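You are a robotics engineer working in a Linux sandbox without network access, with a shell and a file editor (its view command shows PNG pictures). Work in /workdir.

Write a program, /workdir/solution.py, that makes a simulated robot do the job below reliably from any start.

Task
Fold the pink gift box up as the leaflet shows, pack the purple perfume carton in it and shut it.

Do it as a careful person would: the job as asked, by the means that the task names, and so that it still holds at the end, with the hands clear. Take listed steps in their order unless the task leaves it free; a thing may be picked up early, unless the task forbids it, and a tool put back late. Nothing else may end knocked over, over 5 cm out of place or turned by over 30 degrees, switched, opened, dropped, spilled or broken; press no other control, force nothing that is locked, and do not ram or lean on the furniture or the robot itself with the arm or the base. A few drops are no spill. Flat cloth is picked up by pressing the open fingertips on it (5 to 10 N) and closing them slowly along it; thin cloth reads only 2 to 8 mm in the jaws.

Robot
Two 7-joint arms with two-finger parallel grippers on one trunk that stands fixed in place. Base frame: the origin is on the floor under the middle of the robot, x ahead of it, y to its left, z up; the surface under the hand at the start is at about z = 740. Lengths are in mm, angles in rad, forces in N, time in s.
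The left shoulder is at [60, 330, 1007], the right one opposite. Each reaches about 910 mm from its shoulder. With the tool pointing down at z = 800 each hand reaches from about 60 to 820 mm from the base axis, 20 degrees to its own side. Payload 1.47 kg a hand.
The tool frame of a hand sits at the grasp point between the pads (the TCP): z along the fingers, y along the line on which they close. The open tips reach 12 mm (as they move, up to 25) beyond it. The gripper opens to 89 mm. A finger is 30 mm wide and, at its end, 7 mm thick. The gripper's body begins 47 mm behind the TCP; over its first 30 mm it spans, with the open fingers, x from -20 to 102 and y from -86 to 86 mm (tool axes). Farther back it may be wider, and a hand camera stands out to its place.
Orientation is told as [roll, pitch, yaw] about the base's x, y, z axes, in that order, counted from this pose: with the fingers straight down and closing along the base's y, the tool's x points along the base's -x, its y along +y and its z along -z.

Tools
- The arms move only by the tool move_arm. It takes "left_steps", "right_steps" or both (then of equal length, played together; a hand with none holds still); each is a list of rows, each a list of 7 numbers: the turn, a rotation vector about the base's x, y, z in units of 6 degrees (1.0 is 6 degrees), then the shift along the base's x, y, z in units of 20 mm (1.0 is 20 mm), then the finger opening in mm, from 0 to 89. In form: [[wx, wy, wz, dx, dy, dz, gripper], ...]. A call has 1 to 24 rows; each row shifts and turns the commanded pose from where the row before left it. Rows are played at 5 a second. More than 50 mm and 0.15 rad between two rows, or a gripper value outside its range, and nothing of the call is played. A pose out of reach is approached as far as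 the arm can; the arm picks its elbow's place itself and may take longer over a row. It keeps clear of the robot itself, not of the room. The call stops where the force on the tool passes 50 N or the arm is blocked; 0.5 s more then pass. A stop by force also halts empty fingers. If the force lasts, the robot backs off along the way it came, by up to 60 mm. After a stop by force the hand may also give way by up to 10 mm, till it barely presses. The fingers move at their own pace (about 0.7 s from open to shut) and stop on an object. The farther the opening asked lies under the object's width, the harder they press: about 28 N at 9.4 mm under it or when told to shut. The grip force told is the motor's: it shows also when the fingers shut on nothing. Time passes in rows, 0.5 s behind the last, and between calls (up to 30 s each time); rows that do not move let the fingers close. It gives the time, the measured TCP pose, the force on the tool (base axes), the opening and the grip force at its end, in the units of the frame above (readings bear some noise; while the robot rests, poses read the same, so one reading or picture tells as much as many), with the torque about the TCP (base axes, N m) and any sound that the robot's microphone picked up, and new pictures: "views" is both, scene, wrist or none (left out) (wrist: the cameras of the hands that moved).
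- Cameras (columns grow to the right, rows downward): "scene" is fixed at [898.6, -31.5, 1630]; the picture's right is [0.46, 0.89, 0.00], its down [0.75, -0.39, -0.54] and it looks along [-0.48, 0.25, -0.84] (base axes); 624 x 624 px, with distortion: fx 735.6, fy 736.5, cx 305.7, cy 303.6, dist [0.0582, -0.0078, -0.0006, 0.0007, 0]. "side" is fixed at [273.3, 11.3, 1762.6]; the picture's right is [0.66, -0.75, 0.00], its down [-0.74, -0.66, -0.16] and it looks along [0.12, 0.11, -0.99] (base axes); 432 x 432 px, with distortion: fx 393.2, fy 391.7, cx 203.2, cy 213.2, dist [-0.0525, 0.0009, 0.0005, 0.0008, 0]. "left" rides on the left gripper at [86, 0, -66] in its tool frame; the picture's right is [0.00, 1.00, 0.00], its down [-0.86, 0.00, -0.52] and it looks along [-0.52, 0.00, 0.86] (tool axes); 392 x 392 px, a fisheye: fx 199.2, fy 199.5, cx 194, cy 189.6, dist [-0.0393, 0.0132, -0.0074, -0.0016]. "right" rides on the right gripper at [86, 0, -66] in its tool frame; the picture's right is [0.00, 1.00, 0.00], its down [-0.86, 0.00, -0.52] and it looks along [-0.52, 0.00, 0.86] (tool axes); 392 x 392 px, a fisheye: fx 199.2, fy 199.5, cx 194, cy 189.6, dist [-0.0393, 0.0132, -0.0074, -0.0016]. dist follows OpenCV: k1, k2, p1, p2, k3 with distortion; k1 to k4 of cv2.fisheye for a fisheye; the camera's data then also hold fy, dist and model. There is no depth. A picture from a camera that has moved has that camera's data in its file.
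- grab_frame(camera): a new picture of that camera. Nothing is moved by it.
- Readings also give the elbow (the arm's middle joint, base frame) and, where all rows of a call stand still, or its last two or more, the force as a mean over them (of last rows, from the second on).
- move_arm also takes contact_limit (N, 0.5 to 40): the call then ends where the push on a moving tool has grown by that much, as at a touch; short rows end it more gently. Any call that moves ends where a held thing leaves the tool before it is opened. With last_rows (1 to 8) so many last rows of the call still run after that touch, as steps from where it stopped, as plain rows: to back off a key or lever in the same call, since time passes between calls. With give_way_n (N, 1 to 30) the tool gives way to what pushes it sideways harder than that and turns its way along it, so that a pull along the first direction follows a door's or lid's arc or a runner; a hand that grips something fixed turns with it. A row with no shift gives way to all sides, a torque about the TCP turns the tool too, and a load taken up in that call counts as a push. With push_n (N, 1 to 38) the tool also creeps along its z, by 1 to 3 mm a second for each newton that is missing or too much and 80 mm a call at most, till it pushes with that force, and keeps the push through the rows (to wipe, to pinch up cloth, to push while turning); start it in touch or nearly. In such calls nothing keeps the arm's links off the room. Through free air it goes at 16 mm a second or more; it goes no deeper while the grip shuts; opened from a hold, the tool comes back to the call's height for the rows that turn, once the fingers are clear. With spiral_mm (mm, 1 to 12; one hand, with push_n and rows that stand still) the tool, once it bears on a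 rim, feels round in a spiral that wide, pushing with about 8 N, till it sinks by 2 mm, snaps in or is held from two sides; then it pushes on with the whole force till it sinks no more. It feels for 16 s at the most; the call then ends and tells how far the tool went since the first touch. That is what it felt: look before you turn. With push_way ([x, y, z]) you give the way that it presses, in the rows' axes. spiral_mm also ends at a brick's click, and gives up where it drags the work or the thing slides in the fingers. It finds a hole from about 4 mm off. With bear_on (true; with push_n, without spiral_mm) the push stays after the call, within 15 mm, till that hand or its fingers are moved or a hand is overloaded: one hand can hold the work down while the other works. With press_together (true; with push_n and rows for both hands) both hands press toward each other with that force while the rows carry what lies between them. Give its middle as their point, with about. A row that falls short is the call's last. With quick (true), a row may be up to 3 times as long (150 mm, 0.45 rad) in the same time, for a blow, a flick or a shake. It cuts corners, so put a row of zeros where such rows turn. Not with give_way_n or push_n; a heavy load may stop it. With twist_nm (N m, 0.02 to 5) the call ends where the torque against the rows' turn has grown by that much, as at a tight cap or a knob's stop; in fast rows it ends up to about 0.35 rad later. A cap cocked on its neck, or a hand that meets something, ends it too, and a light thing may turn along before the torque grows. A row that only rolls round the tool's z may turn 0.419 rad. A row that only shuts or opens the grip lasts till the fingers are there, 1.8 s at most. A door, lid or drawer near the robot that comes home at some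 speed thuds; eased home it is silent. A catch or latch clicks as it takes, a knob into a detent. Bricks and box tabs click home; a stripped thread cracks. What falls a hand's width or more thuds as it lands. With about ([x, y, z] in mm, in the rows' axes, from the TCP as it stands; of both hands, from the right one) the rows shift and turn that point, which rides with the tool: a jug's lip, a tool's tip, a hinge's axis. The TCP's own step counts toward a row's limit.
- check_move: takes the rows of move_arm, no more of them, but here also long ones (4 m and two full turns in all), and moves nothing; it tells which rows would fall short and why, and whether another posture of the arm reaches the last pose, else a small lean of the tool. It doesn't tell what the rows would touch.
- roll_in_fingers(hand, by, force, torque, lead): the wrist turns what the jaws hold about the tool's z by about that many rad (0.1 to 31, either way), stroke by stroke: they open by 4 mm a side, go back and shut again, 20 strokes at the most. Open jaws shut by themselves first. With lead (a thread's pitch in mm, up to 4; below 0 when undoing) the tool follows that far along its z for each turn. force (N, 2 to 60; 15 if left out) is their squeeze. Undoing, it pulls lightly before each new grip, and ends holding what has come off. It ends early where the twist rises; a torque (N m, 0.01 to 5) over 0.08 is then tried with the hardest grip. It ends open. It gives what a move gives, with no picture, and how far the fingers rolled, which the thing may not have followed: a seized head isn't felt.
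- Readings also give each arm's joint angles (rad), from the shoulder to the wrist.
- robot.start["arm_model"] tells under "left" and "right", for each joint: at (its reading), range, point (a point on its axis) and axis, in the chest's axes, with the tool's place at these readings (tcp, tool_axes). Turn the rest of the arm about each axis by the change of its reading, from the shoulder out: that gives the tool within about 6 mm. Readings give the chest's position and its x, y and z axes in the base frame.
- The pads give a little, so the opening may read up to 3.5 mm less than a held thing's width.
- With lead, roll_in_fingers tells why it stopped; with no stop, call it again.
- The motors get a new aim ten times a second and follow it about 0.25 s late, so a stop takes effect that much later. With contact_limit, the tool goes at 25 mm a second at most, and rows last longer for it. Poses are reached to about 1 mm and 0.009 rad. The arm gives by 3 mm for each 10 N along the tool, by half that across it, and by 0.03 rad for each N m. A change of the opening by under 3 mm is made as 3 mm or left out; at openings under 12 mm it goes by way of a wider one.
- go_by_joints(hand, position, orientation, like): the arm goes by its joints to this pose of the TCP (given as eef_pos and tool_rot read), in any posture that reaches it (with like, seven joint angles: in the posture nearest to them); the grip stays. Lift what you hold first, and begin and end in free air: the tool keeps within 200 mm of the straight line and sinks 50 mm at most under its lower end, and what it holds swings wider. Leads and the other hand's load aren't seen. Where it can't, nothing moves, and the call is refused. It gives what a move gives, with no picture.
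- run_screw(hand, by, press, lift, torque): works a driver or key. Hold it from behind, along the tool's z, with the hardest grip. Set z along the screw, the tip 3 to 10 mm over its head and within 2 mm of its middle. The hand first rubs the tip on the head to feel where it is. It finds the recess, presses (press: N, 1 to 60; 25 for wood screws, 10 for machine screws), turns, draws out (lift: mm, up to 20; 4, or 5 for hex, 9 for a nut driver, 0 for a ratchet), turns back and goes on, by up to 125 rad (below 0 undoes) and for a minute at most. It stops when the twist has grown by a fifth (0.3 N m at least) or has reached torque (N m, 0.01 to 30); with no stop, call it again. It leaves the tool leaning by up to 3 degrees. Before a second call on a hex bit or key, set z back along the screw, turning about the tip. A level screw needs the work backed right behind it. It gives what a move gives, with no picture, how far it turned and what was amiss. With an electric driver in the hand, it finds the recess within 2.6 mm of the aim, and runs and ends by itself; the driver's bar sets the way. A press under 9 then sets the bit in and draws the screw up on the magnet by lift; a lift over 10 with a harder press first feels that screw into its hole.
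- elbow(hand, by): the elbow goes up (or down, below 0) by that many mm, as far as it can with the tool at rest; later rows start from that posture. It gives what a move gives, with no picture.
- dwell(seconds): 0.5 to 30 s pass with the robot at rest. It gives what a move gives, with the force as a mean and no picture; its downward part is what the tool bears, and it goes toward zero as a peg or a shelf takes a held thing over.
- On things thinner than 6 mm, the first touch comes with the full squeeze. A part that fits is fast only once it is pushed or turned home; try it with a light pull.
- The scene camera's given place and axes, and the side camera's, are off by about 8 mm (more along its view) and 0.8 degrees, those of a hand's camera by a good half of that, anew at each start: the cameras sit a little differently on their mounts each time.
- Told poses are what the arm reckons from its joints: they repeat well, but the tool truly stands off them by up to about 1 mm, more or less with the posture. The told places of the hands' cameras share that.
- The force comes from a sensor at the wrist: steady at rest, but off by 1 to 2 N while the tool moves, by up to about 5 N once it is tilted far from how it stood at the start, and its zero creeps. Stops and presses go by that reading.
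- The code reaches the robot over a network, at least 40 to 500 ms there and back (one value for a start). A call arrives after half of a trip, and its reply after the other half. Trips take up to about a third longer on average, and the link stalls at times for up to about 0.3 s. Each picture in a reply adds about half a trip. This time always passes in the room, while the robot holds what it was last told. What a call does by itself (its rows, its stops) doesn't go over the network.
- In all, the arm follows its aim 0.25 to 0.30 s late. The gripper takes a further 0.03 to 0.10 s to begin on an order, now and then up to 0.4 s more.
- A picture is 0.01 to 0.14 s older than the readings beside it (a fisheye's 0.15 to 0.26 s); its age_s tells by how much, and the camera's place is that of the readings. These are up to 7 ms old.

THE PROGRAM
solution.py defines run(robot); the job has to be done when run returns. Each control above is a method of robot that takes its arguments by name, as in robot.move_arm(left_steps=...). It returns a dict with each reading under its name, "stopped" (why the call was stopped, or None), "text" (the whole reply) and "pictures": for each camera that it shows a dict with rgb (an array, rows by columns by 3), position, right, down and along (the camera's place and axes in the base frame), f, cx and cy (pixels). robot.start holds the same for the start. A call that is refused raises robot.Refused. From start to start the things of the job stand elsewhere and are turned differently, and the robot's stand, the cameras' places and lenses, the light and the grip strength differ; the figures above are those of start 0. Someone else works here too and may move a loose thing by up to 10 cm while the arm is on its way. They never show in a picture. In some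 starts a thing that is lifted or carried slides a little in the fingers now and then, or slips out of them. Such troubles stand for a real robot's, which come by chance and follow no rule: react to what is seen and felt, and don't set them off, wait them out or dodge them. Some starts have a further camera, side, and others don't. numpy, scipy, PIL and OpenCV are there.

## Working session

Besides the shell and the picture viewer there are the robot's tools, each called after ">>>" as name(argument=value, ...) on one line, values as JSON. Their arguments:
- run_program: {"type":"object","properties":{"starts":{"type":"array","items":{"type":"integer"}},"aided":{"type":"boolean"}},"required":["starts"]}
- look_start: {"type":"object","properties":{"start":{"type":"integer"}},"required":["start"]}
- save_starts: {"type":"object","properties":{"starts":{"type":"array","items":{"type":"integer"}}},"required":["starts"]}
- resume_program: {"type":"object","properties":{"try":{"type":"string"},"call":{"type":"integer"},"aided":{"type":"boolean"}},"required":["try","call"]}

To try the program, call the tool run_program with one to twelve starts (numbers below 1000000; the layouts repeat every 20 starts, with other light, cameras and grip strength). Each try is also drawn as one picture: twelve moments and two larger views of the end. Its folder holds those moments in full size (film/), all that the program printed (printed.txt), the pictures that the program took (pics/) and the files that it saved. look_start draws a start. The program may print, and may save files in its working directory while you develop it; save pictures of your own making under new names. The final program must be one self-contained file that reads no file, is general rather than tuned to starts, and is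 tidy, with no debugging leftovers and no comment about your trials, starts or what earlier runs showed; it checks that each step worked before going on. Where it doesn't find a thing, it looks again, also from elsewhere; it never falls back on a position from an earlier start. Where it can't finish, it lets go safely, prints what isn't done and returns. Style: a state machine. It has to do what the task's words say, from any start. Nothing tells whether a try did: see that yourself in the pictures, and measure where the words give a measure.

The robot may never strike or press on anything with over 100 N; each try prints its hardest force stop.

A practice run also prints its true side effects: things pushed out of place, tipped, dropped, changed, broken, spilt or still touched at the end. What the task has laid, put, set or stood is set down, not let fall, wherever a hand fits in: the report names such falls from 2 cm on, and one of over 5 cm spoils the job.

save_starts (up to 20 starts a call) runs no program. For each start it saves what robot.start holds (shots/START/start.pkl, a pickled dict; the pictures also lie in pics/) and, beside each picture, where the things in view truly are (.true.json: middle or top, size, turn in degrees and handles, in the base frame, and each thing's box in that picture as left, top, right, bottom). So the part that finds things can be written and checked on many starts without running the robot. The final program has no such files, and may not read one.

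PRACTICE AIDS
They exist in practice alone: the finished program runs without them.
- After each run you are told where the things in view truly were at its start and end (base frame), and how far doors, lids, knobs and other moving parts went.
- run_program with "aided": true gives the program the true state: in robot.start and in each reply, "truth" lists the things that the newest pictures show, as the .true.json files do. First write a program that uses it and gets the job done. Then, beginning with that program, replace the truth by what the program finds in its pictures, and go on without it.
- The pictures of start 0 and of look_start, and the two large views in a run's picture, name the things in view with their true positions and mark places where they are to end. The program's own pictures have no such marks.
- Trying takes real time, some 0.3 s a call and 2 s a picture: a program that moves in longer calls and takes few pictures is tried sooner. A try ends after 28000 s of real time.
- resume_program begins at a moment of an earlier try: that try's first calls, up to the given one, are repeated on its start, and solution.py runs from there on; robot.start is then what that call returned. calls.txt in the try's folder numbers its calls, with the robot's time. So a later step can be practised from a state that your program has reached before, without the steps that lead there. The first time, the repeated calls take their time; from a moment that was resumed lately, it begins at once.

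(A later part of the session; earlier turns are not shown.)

```bash
cd /workdir && sed -n 420,840p dev/s_job.py
```

```text
            out = (middle - shoulder) * vec(1, 1, 0)
            stand = Place(*(shoulder + out * min(1.0, 600 / np.linalg.norm(out)))[:2], -90)
            aside = Place(500, np.clip(stand.y + s * 330, -230, 520), -90)
            rig.travel(OTHER[hand], aside.pose((0, -60, 220), -Z, -Y))
            for camera, height in ((-Y, 180), (-s * X, 110), (Y, 180), (s * X, 110)):
                rig.travel(hand, stand.pose((0, 0, height), -Z, camera))
                views.append(eyes.view(hand))
            rig.move(hand, rig.shifted(hand, Z * 90))
            self.rest(hand)
        box = eyes.calibrate(views, self.box)
        if box is None:
            raise Setback("the views of the blank do not agree")
        self.box, self.calibrated = box, True

    def clear_carton(self):
        """Sets the carton aside where it lies in the way of the right hand's work."""
        self.seek_carton()
        carton = self.carton
        spread = (CARTON[0] * abs(sin(carton.yaw)) + CARTON[1] * abs(cos(carton.yaw))) / 2
        if carton.y + spread < self.work.y - 330:
            return "turn the blank"
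        blank_side = self.box.world([(204.6, -50, 0), (204.6, 50, 0), (126.7, 190, 0), (82, 258, 0)])[:, 1].min()
        place = self.pick_carton()
        aside = Place(min(place.x, self.work.x), min(self.work.y - 345, blank_side - 15) - spread, place.yaw)
        self.carry_carton([over_carton(aside, GRIP_HEIGHT + 10, GRIP)])
        self.set_carton_down()
        self.withdraw("right", up=0)

    def workable(self, box):
        """Whether the arms reach all that the first folds need, with the blank at this place."""
        left = (hold_pose(box, HOLD_BACK_WALL, 6), under_tuck(box, -160, 120), under_tuck(box, -105, 6),
                behind_tuck(box, 40), behind_tuck(box, 118), lid_corner(box, 48, 60, back=70))
        right = (pad_pose(box, (30, -114, 0), -Y, X), hold_pose(box, HOLD_BASE, 6))
        return (-125 < nearest(box.yaw, -90) < -30 and all(map(self.rig.arms["left"].reaches, left))
                and all(map(self.rig.arms["right"].reaches, right)))

    def turn_blank(self):
        """Slides and turns the flat blank under two fingertips until both arms can work on it."""
        rig, box = self.rig, self.box
        if self.folds["back"] > 6 or self.workable(box):
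            return "crease the back wall"
        yaw = nearest(box.yaw, -90)
        goal_yaw = np.clip(yaw, -85, -50)
        outline = vec((204.6, 50, 0), (204.6, -50, 0), (82, 258, 0), (-82, 258, 0), (-204.6, 50, 0))
        growth = (outline @ turn(Z, goal_yaw)[0]).max() - (outline @ box.axes[0]).max()
        goal_x = max(box.x - max(growth, 0) - 30, self.work.x - 100)
        shift = 1.2 * vec(goal_x - box.x, np.clip(self.work.y - box.y, -40, 40), 0)
        spin = np.clip(2 * (goal_yaw - yaw), -100, 100)          # the card follows about half of the hand's turn
        azimuth = nearest(yaw + 90 + spin / 2, -100, 180) - spin / 2

        def pose(part, height, sway=0):
            at = box.origin + shift * part + Y * sway
            return Place(at[0], at[1], azimuth + spin * part).pose((0, 0, height), -Z, X, 89, floor=-10)

        rig.travel("left", pose(0, 90))
        rig.move("left", pose(0, 7), settle=1)
        rig.push("left", 12, -Z, rows=6)
        legs = max(1, int(np.ceil(abs(spin) / 9)))
        for first in range(1, legs + 1, 4):                      # swaying keeps the card sliding, so it turns easily
            height = rig.tip("left")[2] - TABLE
            way = [pose(leg / legs, height, 0 if leg == legs else -20 * (-1) ** leg)
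                   for leg in range(first, min(first + 4, legs + 1))]
            rig.move("left", way, mm=8, push_n=12)
        self.withdraw("left", back=90)
        self.box = Place(box.x + shift[0] / 1.2, box.y + shift[1] / 1.2, yaw + 0.45 * spin)

    def crease_back(self):
        """Holds the back wall down and lifts the front edge, which sets a slight fold between them."""
        if self.folds["back"] > 6:
            return "raise the lid"
        self.hold("left", HOLD_BACK_WALL)
        self.expect({"back": 11})
        self.peel("right", (30, -HALF_WIDTH - WALL), -Y, X, 2 * HALF_WIDTH + WALL, 13,
                  ((1.5, 4, 10), (15, 5, 10), (30, 5, 10), (44, 5, 10)))
        height = self.rig.tip("right")[2] - TABLE
        self.rig.move("right", self.by("right", (0, -60, -0.4 * height)), mm=10)
        self.rig.move("right", self.by("right", (0, -20, 80)))
        self.withdraw("left")

    def raise_lid(self):
        """Holds the base, slips a finger under the tuck flap and swings lid and back wall up and over."""
        rig = self.rig
        if self.folds["back"] > 35:
            return "move to the work place"
        if self.folds["back"] < 5:
            return "crease the back wall"
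        self.hold("right", HOLD_BASE)
        box = self.box
        self.expect({"back": 51})
        rig.travel("left", under_tuck(box, -160, 120))
        rig.move("left", under_tuck(box, -112, 15), settle=1)
        rig.move("left", [under_tuck(box, -105, 6), under_tuck(box, -72, 6), behind_tuck(box, 13)], mm=10)
        rig.move("left", [behind_tuck(box, angle) for angle in steps(13, 118, 18)], settle=2)
        rig.move("left", [behind_tuck(box, angle) for angle in steps(118, 40, 8)])
        rig.move("left", self.by("left", (-90, 0, 30)))
        self.withdraw("right")

    def move_blank(self):
        """Takes the blank by its lid to the place where both hands reach all of it."""
        start, work = self.box, self.work
        if start.near(work, 15, 5):
            return "fold the back wall"
        angle = self.pinch_lid()
        self.confirm()
        self.box = start
        self.expect({"back": angle})
        steep = max(angle, 72)
        self.swing_lid(angle, steep)
        yaw = nearest(start.yaw, work.yaw)
        stations = [(start.x, start.y, yaw), *steps((start.x, start.y, yaw), (start.x, work.y, work.yaw), 6),
                    (work.x, work.y, work.yaw)]
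        way = [lid_corner(Place(*station, lift=4), steep) for station in stations]
        self.box = work
        self.rig.move("left", way + [lid_corner(work, steep)], mm=12, rad=0.06, carrying=True)
        self.swing_lid(steep, angle)
        self.release_lid(angle)

    def fold_back_wall(self):
        """Folds the back wall nearly flat onto the base, so that it springs back to upright."""
        rig = self.rig
        if self.folds["back"] > 80:
            return "fold the front wall"
        if not self.box.near(self.work, 30, 10):
            return "move to the work place"
        box = self.box
        angle = self.pinch_lid()
        self.confirm()
        self.box = box
        self.expect({"back": 90, "left back ear": -30, "right back ear": -30})
        self.swing_lid(angle, 140, loaded=True)
        rig.travel("right", box.pose((50, 50, 130), lean(5, 12), X))
        rig.move("right", on_back_wall(box, 137, gap=10))
        rig.move("right", [on_back_wall(box, angle) for angle in (137, 142, 146)], loaded=True)
        self.swing_lid(140, 152, loaded=True)
        rig.move("right", [on_back_wall(box, angle) for angle in (150, 154, 158)], settle=1, loaded=True)
        rig.press_down("right", 28, slant=0.2, rows=16, drift=box.axes @ vec(0, -7, 0))
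        rig.move("right", [self.by("right", (0, 15, 45)), self.by("right", (60, 50, 140))], mm=15)
        rig.move("right", box.pose((260, 0, 220), -Z, X))
        self.swing_lid(152, 90)
        self.release_lid(90)

    def fold_front_wall(self):
        """Tips the box back to get a finger under the front wall, then folds that wall nearly flat."""
        rig = self.rig
        if self.folds["front"] > 72:
            return "fold the right ears"
        if not self.box.near(self.work, 35, 12):
            return "move to the work place"
        box = self.box

        def at_front_edge(y, z):
            return box.pose((40, y, z), lean(y=-52), X)

        if self.folds["front"] < 20:
            angle = self.pinch_lid()
            self.confirm()
            self.box = box
            rig.travel("right", at_front_edge(-150, 40))
            self.swing_lid(angle, angle - 30)
            rig.move("right", at_front_edge(-125, 9), settle=1)
            rig.move("right", at_front_edge(-83, 6.5), mm=10)
            self.swing_lid(angle - 30, angle - 12)
            self.release_lid(angle - 12)
            rig.move("left", self.by("left", (-30, -100, 20), opening=0))
            self.box = Place(*box.world((0, 3, 0))[:2], box.yaw)
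            self.expect({"front": 25})
        rig.travel("left", hold_pose(self.box, HOLD_FROM_LEFT, 0, (-44, -39, 150)))
        rig.move("left", hold_pose(self.box, HOLD_FROM_LEFT, 0, (0, -14, 38)), settle=1)
        rig.move("left", hold_pose(self.box, HOLD_FROM_LEFT, CARD + 1), mm=4, settle=1)
        rig.press_down("left", HOLD_FROM_LEFT.force, bear_on=True)
        self.confirm()
        box = self.box
        if self.folds["front"] < 12:
            raise Setback("the finger is not under the front wall")
        if rig.tip("right")[2] > TABLE + 50:
            rig.travel("right", at_front_edge(-150, 40))
            rig.move("right", at_front_edge(-125, 9))
        self.expect({"front": 92, "left front ear": -40, "right front ear": -40})
        rig.move("right", [on_front_wall(box, angle) for angle in steps(35, 156, 20)], settle=1, loaded=True)
        rig.press_down("right", 28, slant=0.2, rows=16, drift=box.axes @ vec(0, 6, 0))
        way = [on_front_wall(box, angle) for angle in steps(156, 70, 5)]
        rig.move("right", way + [box.pose((60, -150, 100), lean(y=-40), X)])
        self.withdraw("left")

    def fold_ears(self, hand, following):
        """Sweeps each ear in until it lies against its wall, from where it springs back to square."""
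        rig, s = self.rig, SIDE[hand]
        ears = [(end, name) for end, name in ((1, f"{hand} back ear"), (-1, f"{hand} front ear"))
                if self.folds[name] < 65]
        if not ears:
            return following
        self.hold(OTHER[hand], Hold((-s * 12, -3), lean(x=-s * 15), -Y, 22))
        box = self.box
        for end, name in ears:
            first = -60 if self.folds[name] < 20 else -10
            self.expect({name: 85})
            rig.travel(hand, on_ear(box, s, end, first, 10, (s * 110, end * 10, 70)))
            rig.move(hand, [on_ear(box, s, end, first, 10, (s * 10, end * 15, 50)), on_ear(box, s, end, first, 10)],
                     mm=25)
            rig.move(hand, [on_ear(box, s, end, angle) for angle in steps(first, 168, 17)], settle=2)
            way = [on_ear(box, s, end, angle) for angle in (140, 120, 100, 80)]
            rig.move(hand, way + [on_ear(box, s, end, 80, 0, (s * 60, 0, 55))])
        self.withdraw(OTHER[hand])

    def fold_side(self, hand, following):
        """Raises a side wall, and rolls its inner wall over the ears until the tabs sit in their slots."""
        s = SIDE[hand]
        wall, top, inner = (f"{hand} {part}" for part in ("wall", "top", "inner"))
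        if hand in self.locked and self.folds[wall] > 80 and self.folds[top] + self.folds[inner] > 150:
            return following
        self.hold(OTHER[hand], Hold((-s * 42, -3), lean(x=-s * 22), -s * X, 22))
        if self.folds[wall] < 25:
            if not self.locked:
                self.seat_ears(hand)
            for _ in range(3):
                if self.folds[inner] > 14:
                    break
                self.expect({inner: 25})
                self.peel(hand, (s * 204.6, 0), X * s, Y, 55, 7, ((6, 4, 7), (20, 4, 8), (40, 5, 9), (60, 5, 9)))
                self.rig.move(hand, [self.by(hand, (s * 20, 0, 2)), self.by(hand, (s * 50, 0, -2))], mm=12)
                self.rig.move(hand, self.by(hand, (0, 0, 70)))
                self.rest(hand)
                self.confirm()
            if self.folds[inner] <= 14:
                raise Setback("the inner wall's edge does not come up")
            self.expect({wall: 40, inner: 24})
            self.raise_side(hand)
            self.rest(hand)
            self.confirm()
            if self.folds[wall] < 25:
                raise Setback("the side wall has not stayed up")
        self.expect({wall: 90, top: 93, inner: 87})
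        self.roll_in(hand)

    def seat_ears(self, hand):
        """Presses both ears down and draws them together, which brings the long walls upright."""
        rig, s = self.rig, SIDE[hand]

        def pose(height, opening):
            return self.box.pose((s * 92, 0, height), lean(x=s * 10), X * s, opening)

        rig.travel(hand, pose(110, 80))
        rig.move(hand, pose(64, 80), settle=1)
        rig.move(hand, pose(51, 80), mm=4, settle=2, loaded=True)
        rig.move(hand, [pose(*step) for step in np.linspace((51, 76), (47.5, 52), 7)], settle=2, loaded=True)
        rig.move(hand, [pose(70, 52), pose(120, 52)], mm=15)

    def raise_side(self, hand):
        """Scoops up the inner wall and leads it in a loose grip, so that the outer wall folds at its foot."""
        rig, box, s = self.rig, self.box, SIDE[hand]
        rig.travel(hand, scoop_pose(box, s, 260, 110, 50, 42))
        rig.move(hand, scoop_pose(box, s, 222, 25, 50, 42), settle=2)
        rig.move(hand, [scoop_pose(box, s, x, 6, 50, 42) for x in (212, 188)], mm=8)
        rig.move(hand, round_inner_wall(box, s, 10, 52, 42, below=1.5), mm=6)
        rig.move(hand, [round_inner_wall(box, s, 10, 52, opening, below=min(4, 1.5 + (42 - opening) / 12))
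                        for opening in (34, 26, 18, 12, 8)], settle=2)
        rig.move(hand, [round_inner_wall(box, s, wall, np.interp(wall, (10, 50, 96), (52, 70, 88)),
                                         radius=np.interp(wall, (10, 96), (24, 29)))
                        for wall in steps(10, 96, 17)], settle=2, loaded=True)
        rig.move(hand, [round_inner_wall(box, s, wall, slope, radius=30) for wall, slope in steps((96, 88), (50, 76), 6)])
        rig.move(hand, round_inner_wall(box, s, 50, 76, 30, radius=30, below=15), settle=2)
        rig.move(hand, [round_inner_wall(box, s, 50, 76, 30, radius=75, below=15), scoop_pose(box, s, 250, 130, 90, 30)])

    def roll_in(self, hand):
        rig, s = self.rig, SIDE[hand]

        def fork(*pose):
            return fork_pose(self.box, s, *pose)

        # Shut fingers push the wall upright and wipe over it, close to the crease, so that its top folds first.
        rig.travel(hand, fork(240, 130))
        rig.move(hand, [fork(185, 100, 0, 8), fork(175, 55, 0, 10)], settle=1)
        rig.move(hand, [fork(152, 55, 0, 10), fork(128, 66, 0, 8), fork(108, 70, 0, 4)], mm=8)
        wipe = ((95, 70.6), (89, 67.7), (85.5, 64.4), (79, 61.6), (72, 57.8), (71, 53.7), (71, 48.7), (71.7, 43))
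        rig.move(hand, [fork(x, z) for x, z in wipe], mm=2.5, settle=1, loaded=True)
        rig.move(hand, [fork(72, 52), fork(76, 64)], mm=5, settle=1)

        # The outer finger keeps the wall upright, while the inner one takes the inner wall down.
        rig.move(hand, [fork(77, 64, opening) for opening in (15, 30, 45, 60)], settle=2)
        rig.move(hand, fork(77, 64, 60, 25), settle=1)
        stations = ((77, 64, 60, 25), (62, 63, 37, 25), (56, 42, 41, 10), (56, 25, 41, 0), (64, 13, 32, 0))
        for start, end in zip(stations, stations[1:]):
            rig.move(hand, [fork(*step) for step in steps(start, end, 6)], settle=2, loaded=True)

        # With the box free to settle between the fingers, a pinch low down brings the tabs over their slots.
        self.withdraw(OTHER[hand])
        self.rest(OTHER[hand])
        clicks = rig.clicks
        for opening in (24, 15, 0):
            rig.move(hand, fork(min(96 - opening, 89.75 - opening / 2), 10, opening), settle=4, loaded=True)
        if rig.width[hand] > 10.8:
            rig.move(hand, [fork(89.75 - opening / 2 - opening / 8, 12, opening) for opening in (30, 50, 70)], settle=3)
            raise Setback("the inner wall does not go home")
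        rig.move(hand, fork(74.75, 10, 30), settle=3)
        rig.move(hand, fork(74.75, 75, 30))

        # A press on the wall's top drives the tabs in.
        rig.move(hand, fork(88, 75), settle=2)
        rig.move(hand, fork(88, 62), settle=1)
        for force in (10, 20, 28):
            rig.press_down(hand, force, slant=0.25)
        if rig.clicks > clicks or self.box.local(rig.tip(hand))[2] < 57.5:
            self.locked.add(hand)
        self.withdraw(hand, back=80)

    def fold_wing(self, hand, following):
        """Sweeps a lid wing in until it lies against the lid, from where it springs back to square."""
        rig, s, name = self.rig, SIDE[hand], f"{hand} wing"
        if self.folds[name] > 78:
            return following
        self.clamp(OTHER[hand])
        box, lid = self.box, self.lid_angle()
        self.expect({name: 95, "lid": self.folds["lid"]})
        rig.travel(hand, on_wing(box, s, 0, lid, 10, (s * 110, 0, 50)))
        rig.move(hand, [on_wing(box, s, 0, lid, 10, (s * 45, 0, 0)), on_wing(box, s, 0, lid, 10)], mm=25)
        stations = ((0, lid), (30, lid), (90, lid), (150, lid - 5), (180, lid - 12), (180, min(lid - 22, -26)))
        way = [on_wing(box, s, *step) for a, b in zip(stations, stations[1:]) for step in steps(a, b, 6)]
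        rig.move(hand, way, settle=2, loaded=True)
        eased = (lid + stations[-1][1]) / 2
        way = [on_wing(box, s, angle, eased) for angle in (160, 140, 120, 100, 80, 60)]
        rig.move(hand, [on_wing(box, s, 180, eased - 5), *way, on_wing(box, s, 60, eased, 50)])
        rig.move(hand, self.by(hand, (s * 60, -30, 60)))
        self.unclamp(OTHER[hand])

    def lid_angle(self):
        """The lid's angle from upright toward shut."""
        return self.folds["back"] - 90 + self.folds["lid"]

    def fold_tuck(self):
        """Pinches the tuck flap and folds it; the lid is bent back with it, which opens the way for the carton."""
        rig = self.rig
        if self.folds["tuck"] > 30 and self.lid_angle() < -15:
            return "pack the carton"
        self.clamp("right")
        box, lid, tuck = self.box, self.lid_angle(), self.folds["tuck"]
        self.expect({"lid": -29, "tuck": 46})
        rig.travel("left", round_tuck(box, lid, tuck, 60, radius=75))
        rig.move("left", round_tuck(box, lid, tuck, 60, radius=16), mm=20, settle=1)
        self.pinch("left", round_tuck(box, lid, tuck))
        stations = ((lid, tuck), (-35, max(tuck, 35)), (-60, 70), (-60, 92))
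        way = [round_tuck(box, *step) for a, b in zip(stations, stations[1:]) for step in steps(a, b, 7)]
        rig.move("left", way, settle=2, loaded=True)
        rig.move("left", [round_tuck(box, *step) for step in steps(stations[-1], (-29, 46), 7)], settle=1)
        rig.move("left", round_tuck(box, -29, 46, 40, radius=15), settle=3)
        rig.move("left", round_tuck(box, -29, 46, 40, radius=80))
        self.unclamp("right")

    def packed(self):
        x, y, _ = self.box.local(self.carton.origin)
        return abs(x) < 24 and abs(y) < 24 and abs(nearest(self.carton.yaw - self.box.yaw, 0, 180)) < 20

    def pack_carton(self):
        """Carries the carton low over the table, lifts it over the side wall and sets it down on the base."""
        self.seek_carton()
        if self.packed():
            return "shut the lid"
        self.pick_carton()
        box = self.box

        def pose(x, y, height):
            return box.pose((x, y, height), -Z, -X, GRIP)

        self.carry_carton([pose(215, -30, GRIP_HEIGHT + 10)])
        self.confirm_or_set_down()
        box = self.box
        self.carry_carton([pose(185, -30, 88), pose(0, -25, 88), pose(0, -6, 84)])
        self.carry_carton([pose(0, -6, 32)], mm=10)
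        self.set_carton_down()
        self.rig.move("right", [self.by("right", (0, 0, 50)), self.by("right", (0, -30, 130))])

    def confirm_or_set_down(self):
        try:
            self.confirm()
        except Setback:
            self.set_carton_down()
            raise

    def shut_lid(self):
        """Brings the lid down with the tuck flap held bent, so that the flap goes in behind the front wall."""
        rig, box, lid = self.rig, self.box, self.lid_angle()
        if lid > 84:
            return "done"
        self.expect({"lid": 90, "tuck": 88})

        def pushing(angle, pitch, opening):
            return rear_finger(box, on_lid(angle, np.interp(angle, (-20, 10, 40), (5, 22, 38))), pitch, opening)

        behind = on_lid(min(lid, 30), 5, off=18)
        rig.travel("left", rear_finger(box, behind + vec(0, 70), -8, 89))
        rig.move("left", rear_finger(box, behind, -8, 89), mm=20, settle=1)
        rig.move("left", [pushing(angle, np.interp(angle, (20, 57), (-8, -17)), 89)
                          for angle in steps(min(lid, 30), 66, 18)], settle=1)

        # The right fingers back the box up, while the left ones close over the lid's edge and bend the flap in.
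        rig.travel("right", behind_back_wall(box, (130, 20, 70)))
        rig.move("right", behind_back_wall(box, (0, 14, 0)), mm=25)
        rig.move("right", behind_back_wall(box), mm=4, settle=1)
        rig.move("left", [pushing(66, -17, opening) for opening in (80, 71, 61)], settle=2)
        for start, end in (((66, 40, 0), (58, 75, 2)), ((58, 75, 2), (54, 114, 4)), ((54, 114, 4), (73, 112, 4))):
            rig.move("left", [astride_edge(box, *step) for step in steps(start, end, 7)], settle=2, loaded=True)

        # The flap is behind the front wall now; the rear finger alone presses the lid home.
        rig.move("left", [pushing(72, *step) for step in steps((24, 43), (15, 70), 5)], settle=2, loaded=True)
        way = [pushing(*step, 70) for step in steps((72, 15), (86, 8), 5)]
        rig.move("left", way + [pushing(angle, 8, 70) for angle in (88, 90, 92, 93.5)], settle=2, loaded=True)
        rig.move("right", [behind_back_wall(box, (0, 14, 0)), behind_back_wall(box, (130, 20, 70))])
        self.rest("right")
        rig.move("left", [pushing(angle, 8, 70) for angle in steps(92, 50, 11)])
        rig.move("left", self.by("left", (-30, 0, 70)))


def run(robot):
    Job(robot).run()
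```

```bash
cd /workdir && cat dev/s_dev.py dev/s_eyes0.py dev/build dev/lg dev/dry.py
```

```text
# ============================================================================================== DEV HARNESS
import pickle, time, traceback, os
np.set_printoptions(precision=1, suppress=True, linewidth=200)
_log = open("log.txt", "w"); _trace = open("trace.txt", "w"); _rec = open("looks.pkl", "wb")
_t0 = time.time(); G = {"clock": 0, "calls": 0, "job": None, "state": "", "truth": {}}
def print(*a):
    _log.write(f"{G['clock']:4.0f} " + " ".join(str(x) for x in a)[:230] + "\n"); _log.flush()
    _trace.write("# " + " ".join(str(x) for x in a)[:230] + "\n")
NAME = {"front wall": "front", "back wall": "back", "lid": "lid", "tuck flap": "tuck"}
for _h in HANDS:
    NAME.update({f"{_h} {a}": f"{_h} {b}" for a, b in (("front ear", "front ear"), ("back ear", "back ear"), ("lid wing", "wing"), ("outer wall", "wall"), ("wall top", "top"), ("inner wall", "inner"))})
SHORT = {n: (n[0].upper() + {"front ear": "fe", "back ear": "be", "wing": "w", "wall": "A", "top": "B", "inner": "C"}[n.split(" ", 1)[1]] if " " in n else n) for n in NAME.values()}
def things(rep):
    t = rep.get("truth") or []
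    t = t["things"] if isinstance(t, dict) and "things" in t else t
    if isinstance(t, dict): t = [x for v in t.values() for x in (v["things"] if isinstance(v, dict) else v)]
    return {x["name"].replace("pink gift box ", ""): x for x in t}
def true_box(T):
    b = T.get("pink gift box")
    if b is None: return None, {}
    folds = {NAME[n]: x["now"] for n, x in T.items() if n in NAME}
    return Place(*refine_truth(T)), folds
def refine_truth(T):
    b = T["pink gift box"]; return b["centre"][0], b["centre"][1], b["yaw"]
def show(folds, old=None):
    return " ".join(f"{SHORT[n]}={v:.0f}" for n, v in folds.items() if (abs(v) > 1.5 if old is None else abs(v - old.get(n, 0)) > 2.5))
class Spy:
    """Stands between the program and the robot, and logs."""
    def __init__(s, robot):
        s._r = robot; s.Refused = robot.Refused; s.start = dict(robot.start)
        if "arm_model" not in s.start:
            f = pickle.load(open("/workdir/shots/0/start.pkl", "rb")); s.start["arm_model"] = f["arm_model"]
            if "left_eef_pos" not in s.start:
                s.start.update(robot.dwell(seconds=0.5))
    def __getattr__(s, name):
        f = getattr(s._r, name)
        def call(**kw):
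            rep = f(**kw); G["calls"] += 1; G["clock"] = rep.get("clock", G["clock"])
            if name == "grab_frame": G["last"] = things(rep)
            job = G["job"]
            if "left_eef_pos" in rep and job is not None and job.box is not None:
                h = "left" if "left_steps" in kw or kw.get("hand") == "left" else "right"; b = job.box
                def tip(h):
                    R = Rotation.from_euler("xyz", rep[h + "_tool_rot"]).as_matrix() @ TOOL_AT_ZERO
                    return b.local(vec(*rep[h + "_eef_pos"]) + R[:, 2] * finger_reach(rep[h + "_grip_width"]))
                who = [fr.name for fr in traceback.extract_stack() if fr.name not in ("call", "<lambda>", "run", "move", "send", "states_spy")][-2:]
                _trace.write(f"c{G['calls']} {G['clock']:.1f} {'/'.join(who)} {h[0]} {tip(h)} F{vec(*rep[h + '_ft_force']) @ b.axes} w{rep[h + '_grip_width']:.1f} q{np.degrees(rep[h + '_joint angles']).round().astype(int)} | o {tip(OTHER[h])} F{vec(*rep[OTHER[h] + '_ft_force']) @ b.axes}" + (" STOP " + rep["stopped"][:90] if rep.get("stopped") else "") + "\n"); _trace.flush()
            for l in rep.get("text", "").splitlines():
                if l.startswith("heard"): print("  ", l[:80])
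            if rep.get("stopped") and "as was asked" not in rep["stopped"]: print("   stop:", rep["stopped"][:110])
            return rep
        return call
def record(kind, views, **kw):
    pickle.dump(dict(kind=kind, state=G["state"], clock=G["clock"], call=G["calls"], views=[v.raw for v in views], **kw), _rec); _rec.flush()
class Raw:
    pass
def grab(eyes, camera):
    rig = eyes.rig
    rep = eyes.robot.grab_frame(camera=camera)
    v = Raw(); v.raw = dict(camera=camera, pic=rep["pictures"][camera], truth=things(rep), position=dict(rig.position), axes=dict(rig.axes), width=dict(rig.width), elbow=dict(rig.elbow), joints=dict(rig.joints))
    return v
def merged(views):
    T = {}
    for v in views: T.update(v.raw["truth"])
    return T
class TruthEyes:
    def __init__(s, robot, rig): s.robot, s.rig = robot, rig; s.old = {}
    def view(s, camera): return grab(s, camera)
    def find_blank(s, views):
        record("blank", views); return true_box(merged(views))[0]
    def calibrate(s, views, box):
        record("calibrate", views, box=(box.x, box.y, box.yaw)); return true_box(merged(views[-1:]))[0] or box
    def fit_box(s, views, box, folds, unsure):
        T = merged(views)
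        if "pink gift box" not in T or any(n not in [NAME.get(k) for k in T] for n in unsure):
            T = {**grab(s, "scene").raw["truth"], **T}
        record("box", views, box=(box.x, box.y, box.yaw), folds=dict(folds), unsure=set(unsure), truth=T)
        b, f = true_box(T)
        if b is None: return None
        f = {**folds, **f}; tilt = T["pink gift box"]["tilt"]
        print(f"   look c{G['calls']} ({b.x:.0f},{b.y:.0f},{b.yaw:.0f}) d{box.local(b.origin)[:2].round()}" + (f" tilt {tilt}" if tilt else ""), show(f, s.old)); s.old = dict(f)
        return b, f
    def find_carton(s, views):
        T = merged(views); record("carton", views, truth=T); c = T.get("purple perfume carton")
        if c is None: return None
        key = (tuple(c["centre"]), c["yaw"], c["tilt"])
        if key != getattr(s, "c", None): print("   carton", *key)
        s.c = key
        return Place(*c["centre"][:2], c["yaw"])
def run(robot):
    global Eyes
    if MODE == "truth": Eyes = TruthEyes
    elif MODE == "eyes": Eyes = spy_eyes(Eyes)
    job = G["job"] = Job(Spy(robot))
    for name, f in list(job.states.items()):
        def states_spy(name=name, f=f):
            if G["state"] != name: G["state"] = name; print(f"== {name} c{G['calls']} real {time.time() - _t0:.0f}")
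            if name == STOP_AT: return "done"
            return f()
        job.states[name] = states_spy
    try:
        if RESUME: RESUME(job)
        else: job.run()
    except Exception:
        _log.write(traceback.format_exc()); _log.flush()
    _rec.close()
MODE, STOP_AT, RESUME = "truth", None, None


FLAPS = ["front", "back", "lid", "tuck"] + [f"{h} {p}" for h in HANDS for p in ("front ear", "back ear", "wing", "wall", "top", "inner")]
class Eyes:
    def __init__(self, robot, rig): self.robot, self.rig = robot, rig
#!/bin/bash
# build [eyes file] [extra python line]
cd /workdir/dev
{ cat s_head.py ${1:-s_eyes.py} s_job.py s_dev.py; echo "$2"; } > /workdir/solution.py
python3 -m py_compile /workdir/solution.py
#!/bin/bash
for d in $(ls -d /workdir/runs/*/ | tail -${1:-1}); do echo $d; cat $d/log.txt; done
import sys, pickle, json, traceback, os
import numpy as np
os.chdir('/tmp')
src=''.join(open('/workdir/dev/'+f).read() for f in ('s_head.py','s_eyes0.py','s_job.py'))
exec(src)
def truth(i):
    T={}
    for c in ('scene','side','left','right'):
        for t in json.load(open(f'/workdir/shots/{i}/pics/000_{c}.true.json'))['things']: T[t['name']]=t
    return T
class Fake:
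    class Refused(Exception): pass
    def __init__(s,i):
        s.start=pickle.load(open(f'/workdir/shots/{i}/start.pkl','rb')); s.rep=dict(s.start); s.rows=0; s.bad={}
        s.arm={h:Arm(s.start['arm_model'][h],vec(0,0,1007)) for h in HANDS}
        s.p={h:vec(*s.start[h+'_eef_pos']) for h in HANDS}; s.R={h:Rotation.from_euler('xyz',s.start[h+'_tool_rot']).as_matrix()@TOOL_AT_ZERO for h in HANDS}
        s.q={h:vec(*s.start[h+'_joint angles']) for h in HANDS}; s.elb=0
    def elbow(s,hand,by): return s.rep
    def move_arm(s,left_steps=None,right_steps=None,**kw):
        h='left' if left_steps else 'right'; rows=np.array(left_steps or right_steps); assert 1<=len(rows)<=24
        who=[f.name for f in traceback.extract_stack() if f.name not in('move','send','run','<lambda>','<module>','move_arm','main')]
        k=3 if kw.get('quick') else 1
        for n,r in enumerate(rows):
            assert np.linalg.norm(r[:3])*np.radians(6)<=0.15*k and np.linalg.norm(r[3:6])*20<=50*k and 0<=r[6]<=89,(who,r)
            s.p[h]=s.p[h]+r[3:6]*20; s.R[h]=Rotation.from_rotvec(r[:3]*np.radians(6)).as_matrix()@s.R[h]; s.rows+=1
            if n%3==2 or n==len(rows)-1 or k>1:
                s.q[h],e=s.arm[h].solve(s.p[h],s.R[h],s.q[h],rounds=12,pull=0.1)
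                if e>0.02: key=h[0]+':'+'/'.join(who[:3]); s.bad[key]=max(s.bad.get(key,(0,))[0],round(e,2)),tuple(int(v) for v in np.degrees(s.q[h]))
                if h=='right':
                    ey=s.arm[h].forward(s.q[h])[2][3][1]
                    if ey<s.elb: s.elb=ey; s.elbw=who[:2]
        s.rows+=2.5
        w=rows[-1][6]
        if w==48: w=52
        if w==0 and any(x in who for x in('pinch',)): w=3.0
        s.rep={**s.rep,h+'_eef_pos':s.p[h],h+'_tool_rot':Rotation.from_matrix(s.R[h]@TOOL_AT_ZERO).as_euler('xyz'),h+'_grip_width':w,h+'_joint angles':s.q[h],h+'_ft_force':vec(9,0,0) if 'push_n' in kw else vec(0,0,0),'stopped':None,'text':''}
        if 'roll_in' in who: s.rep['text']='heard: click'
        return s.rep
def main(i):
    T=truth(i); b=T['pink gift box']; c=T['purple perfume carton']; r=Fake(i); job=Job(r)
    class E:
        carton=Place(*c['centre'][:2],c['yaw'])
        def view(s,cam): return None
        def find_blank(s,v): return Place(*b['centre'][:2],b['yaw'])
        def calibrate(s,v,box): return box
        def fit_box(s,v,box,folds,unsure): return box,folds
        def find_carton(s,v): return s.carton
    job.eyes=E(); sd=job.set_carton_down
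    def down():
        sd(); t=job.rig.tip('right'); a=job.rig.axes['right'][:,0]; job.eyes.carton=Place(t[0],t[1],np.degrees(np.arctan2(a[1],a[0])))
    job.set_carton_down=down
    seq=[]
    for name,f in list(job.states.items()):
        def g(name=name,f=f):
            out=f()
            if not out and name.split()[0] in('clear','turn','move'): seq.append(f"{name.split()[0]}({job.box.x:.0f},{job.box.y:.0f},{job.box.yaw:.0f})" if name[0]!='c' else f'park({job.eyes.carton.x:.0f},{job.eyes.carton.y:.0f})')
            return out
        job.states[name]=g
    job.run(); print(i,b['centre'][:2],b['yaw'],' '.join(seq),f't={r.rows/5:.0f} elbow {r.elb:.0f}',r.elbw)
    for k,v in r.bad.items(): print('    ',k,v)
for i in map(int,sys.argv[1:]): main(i)
```

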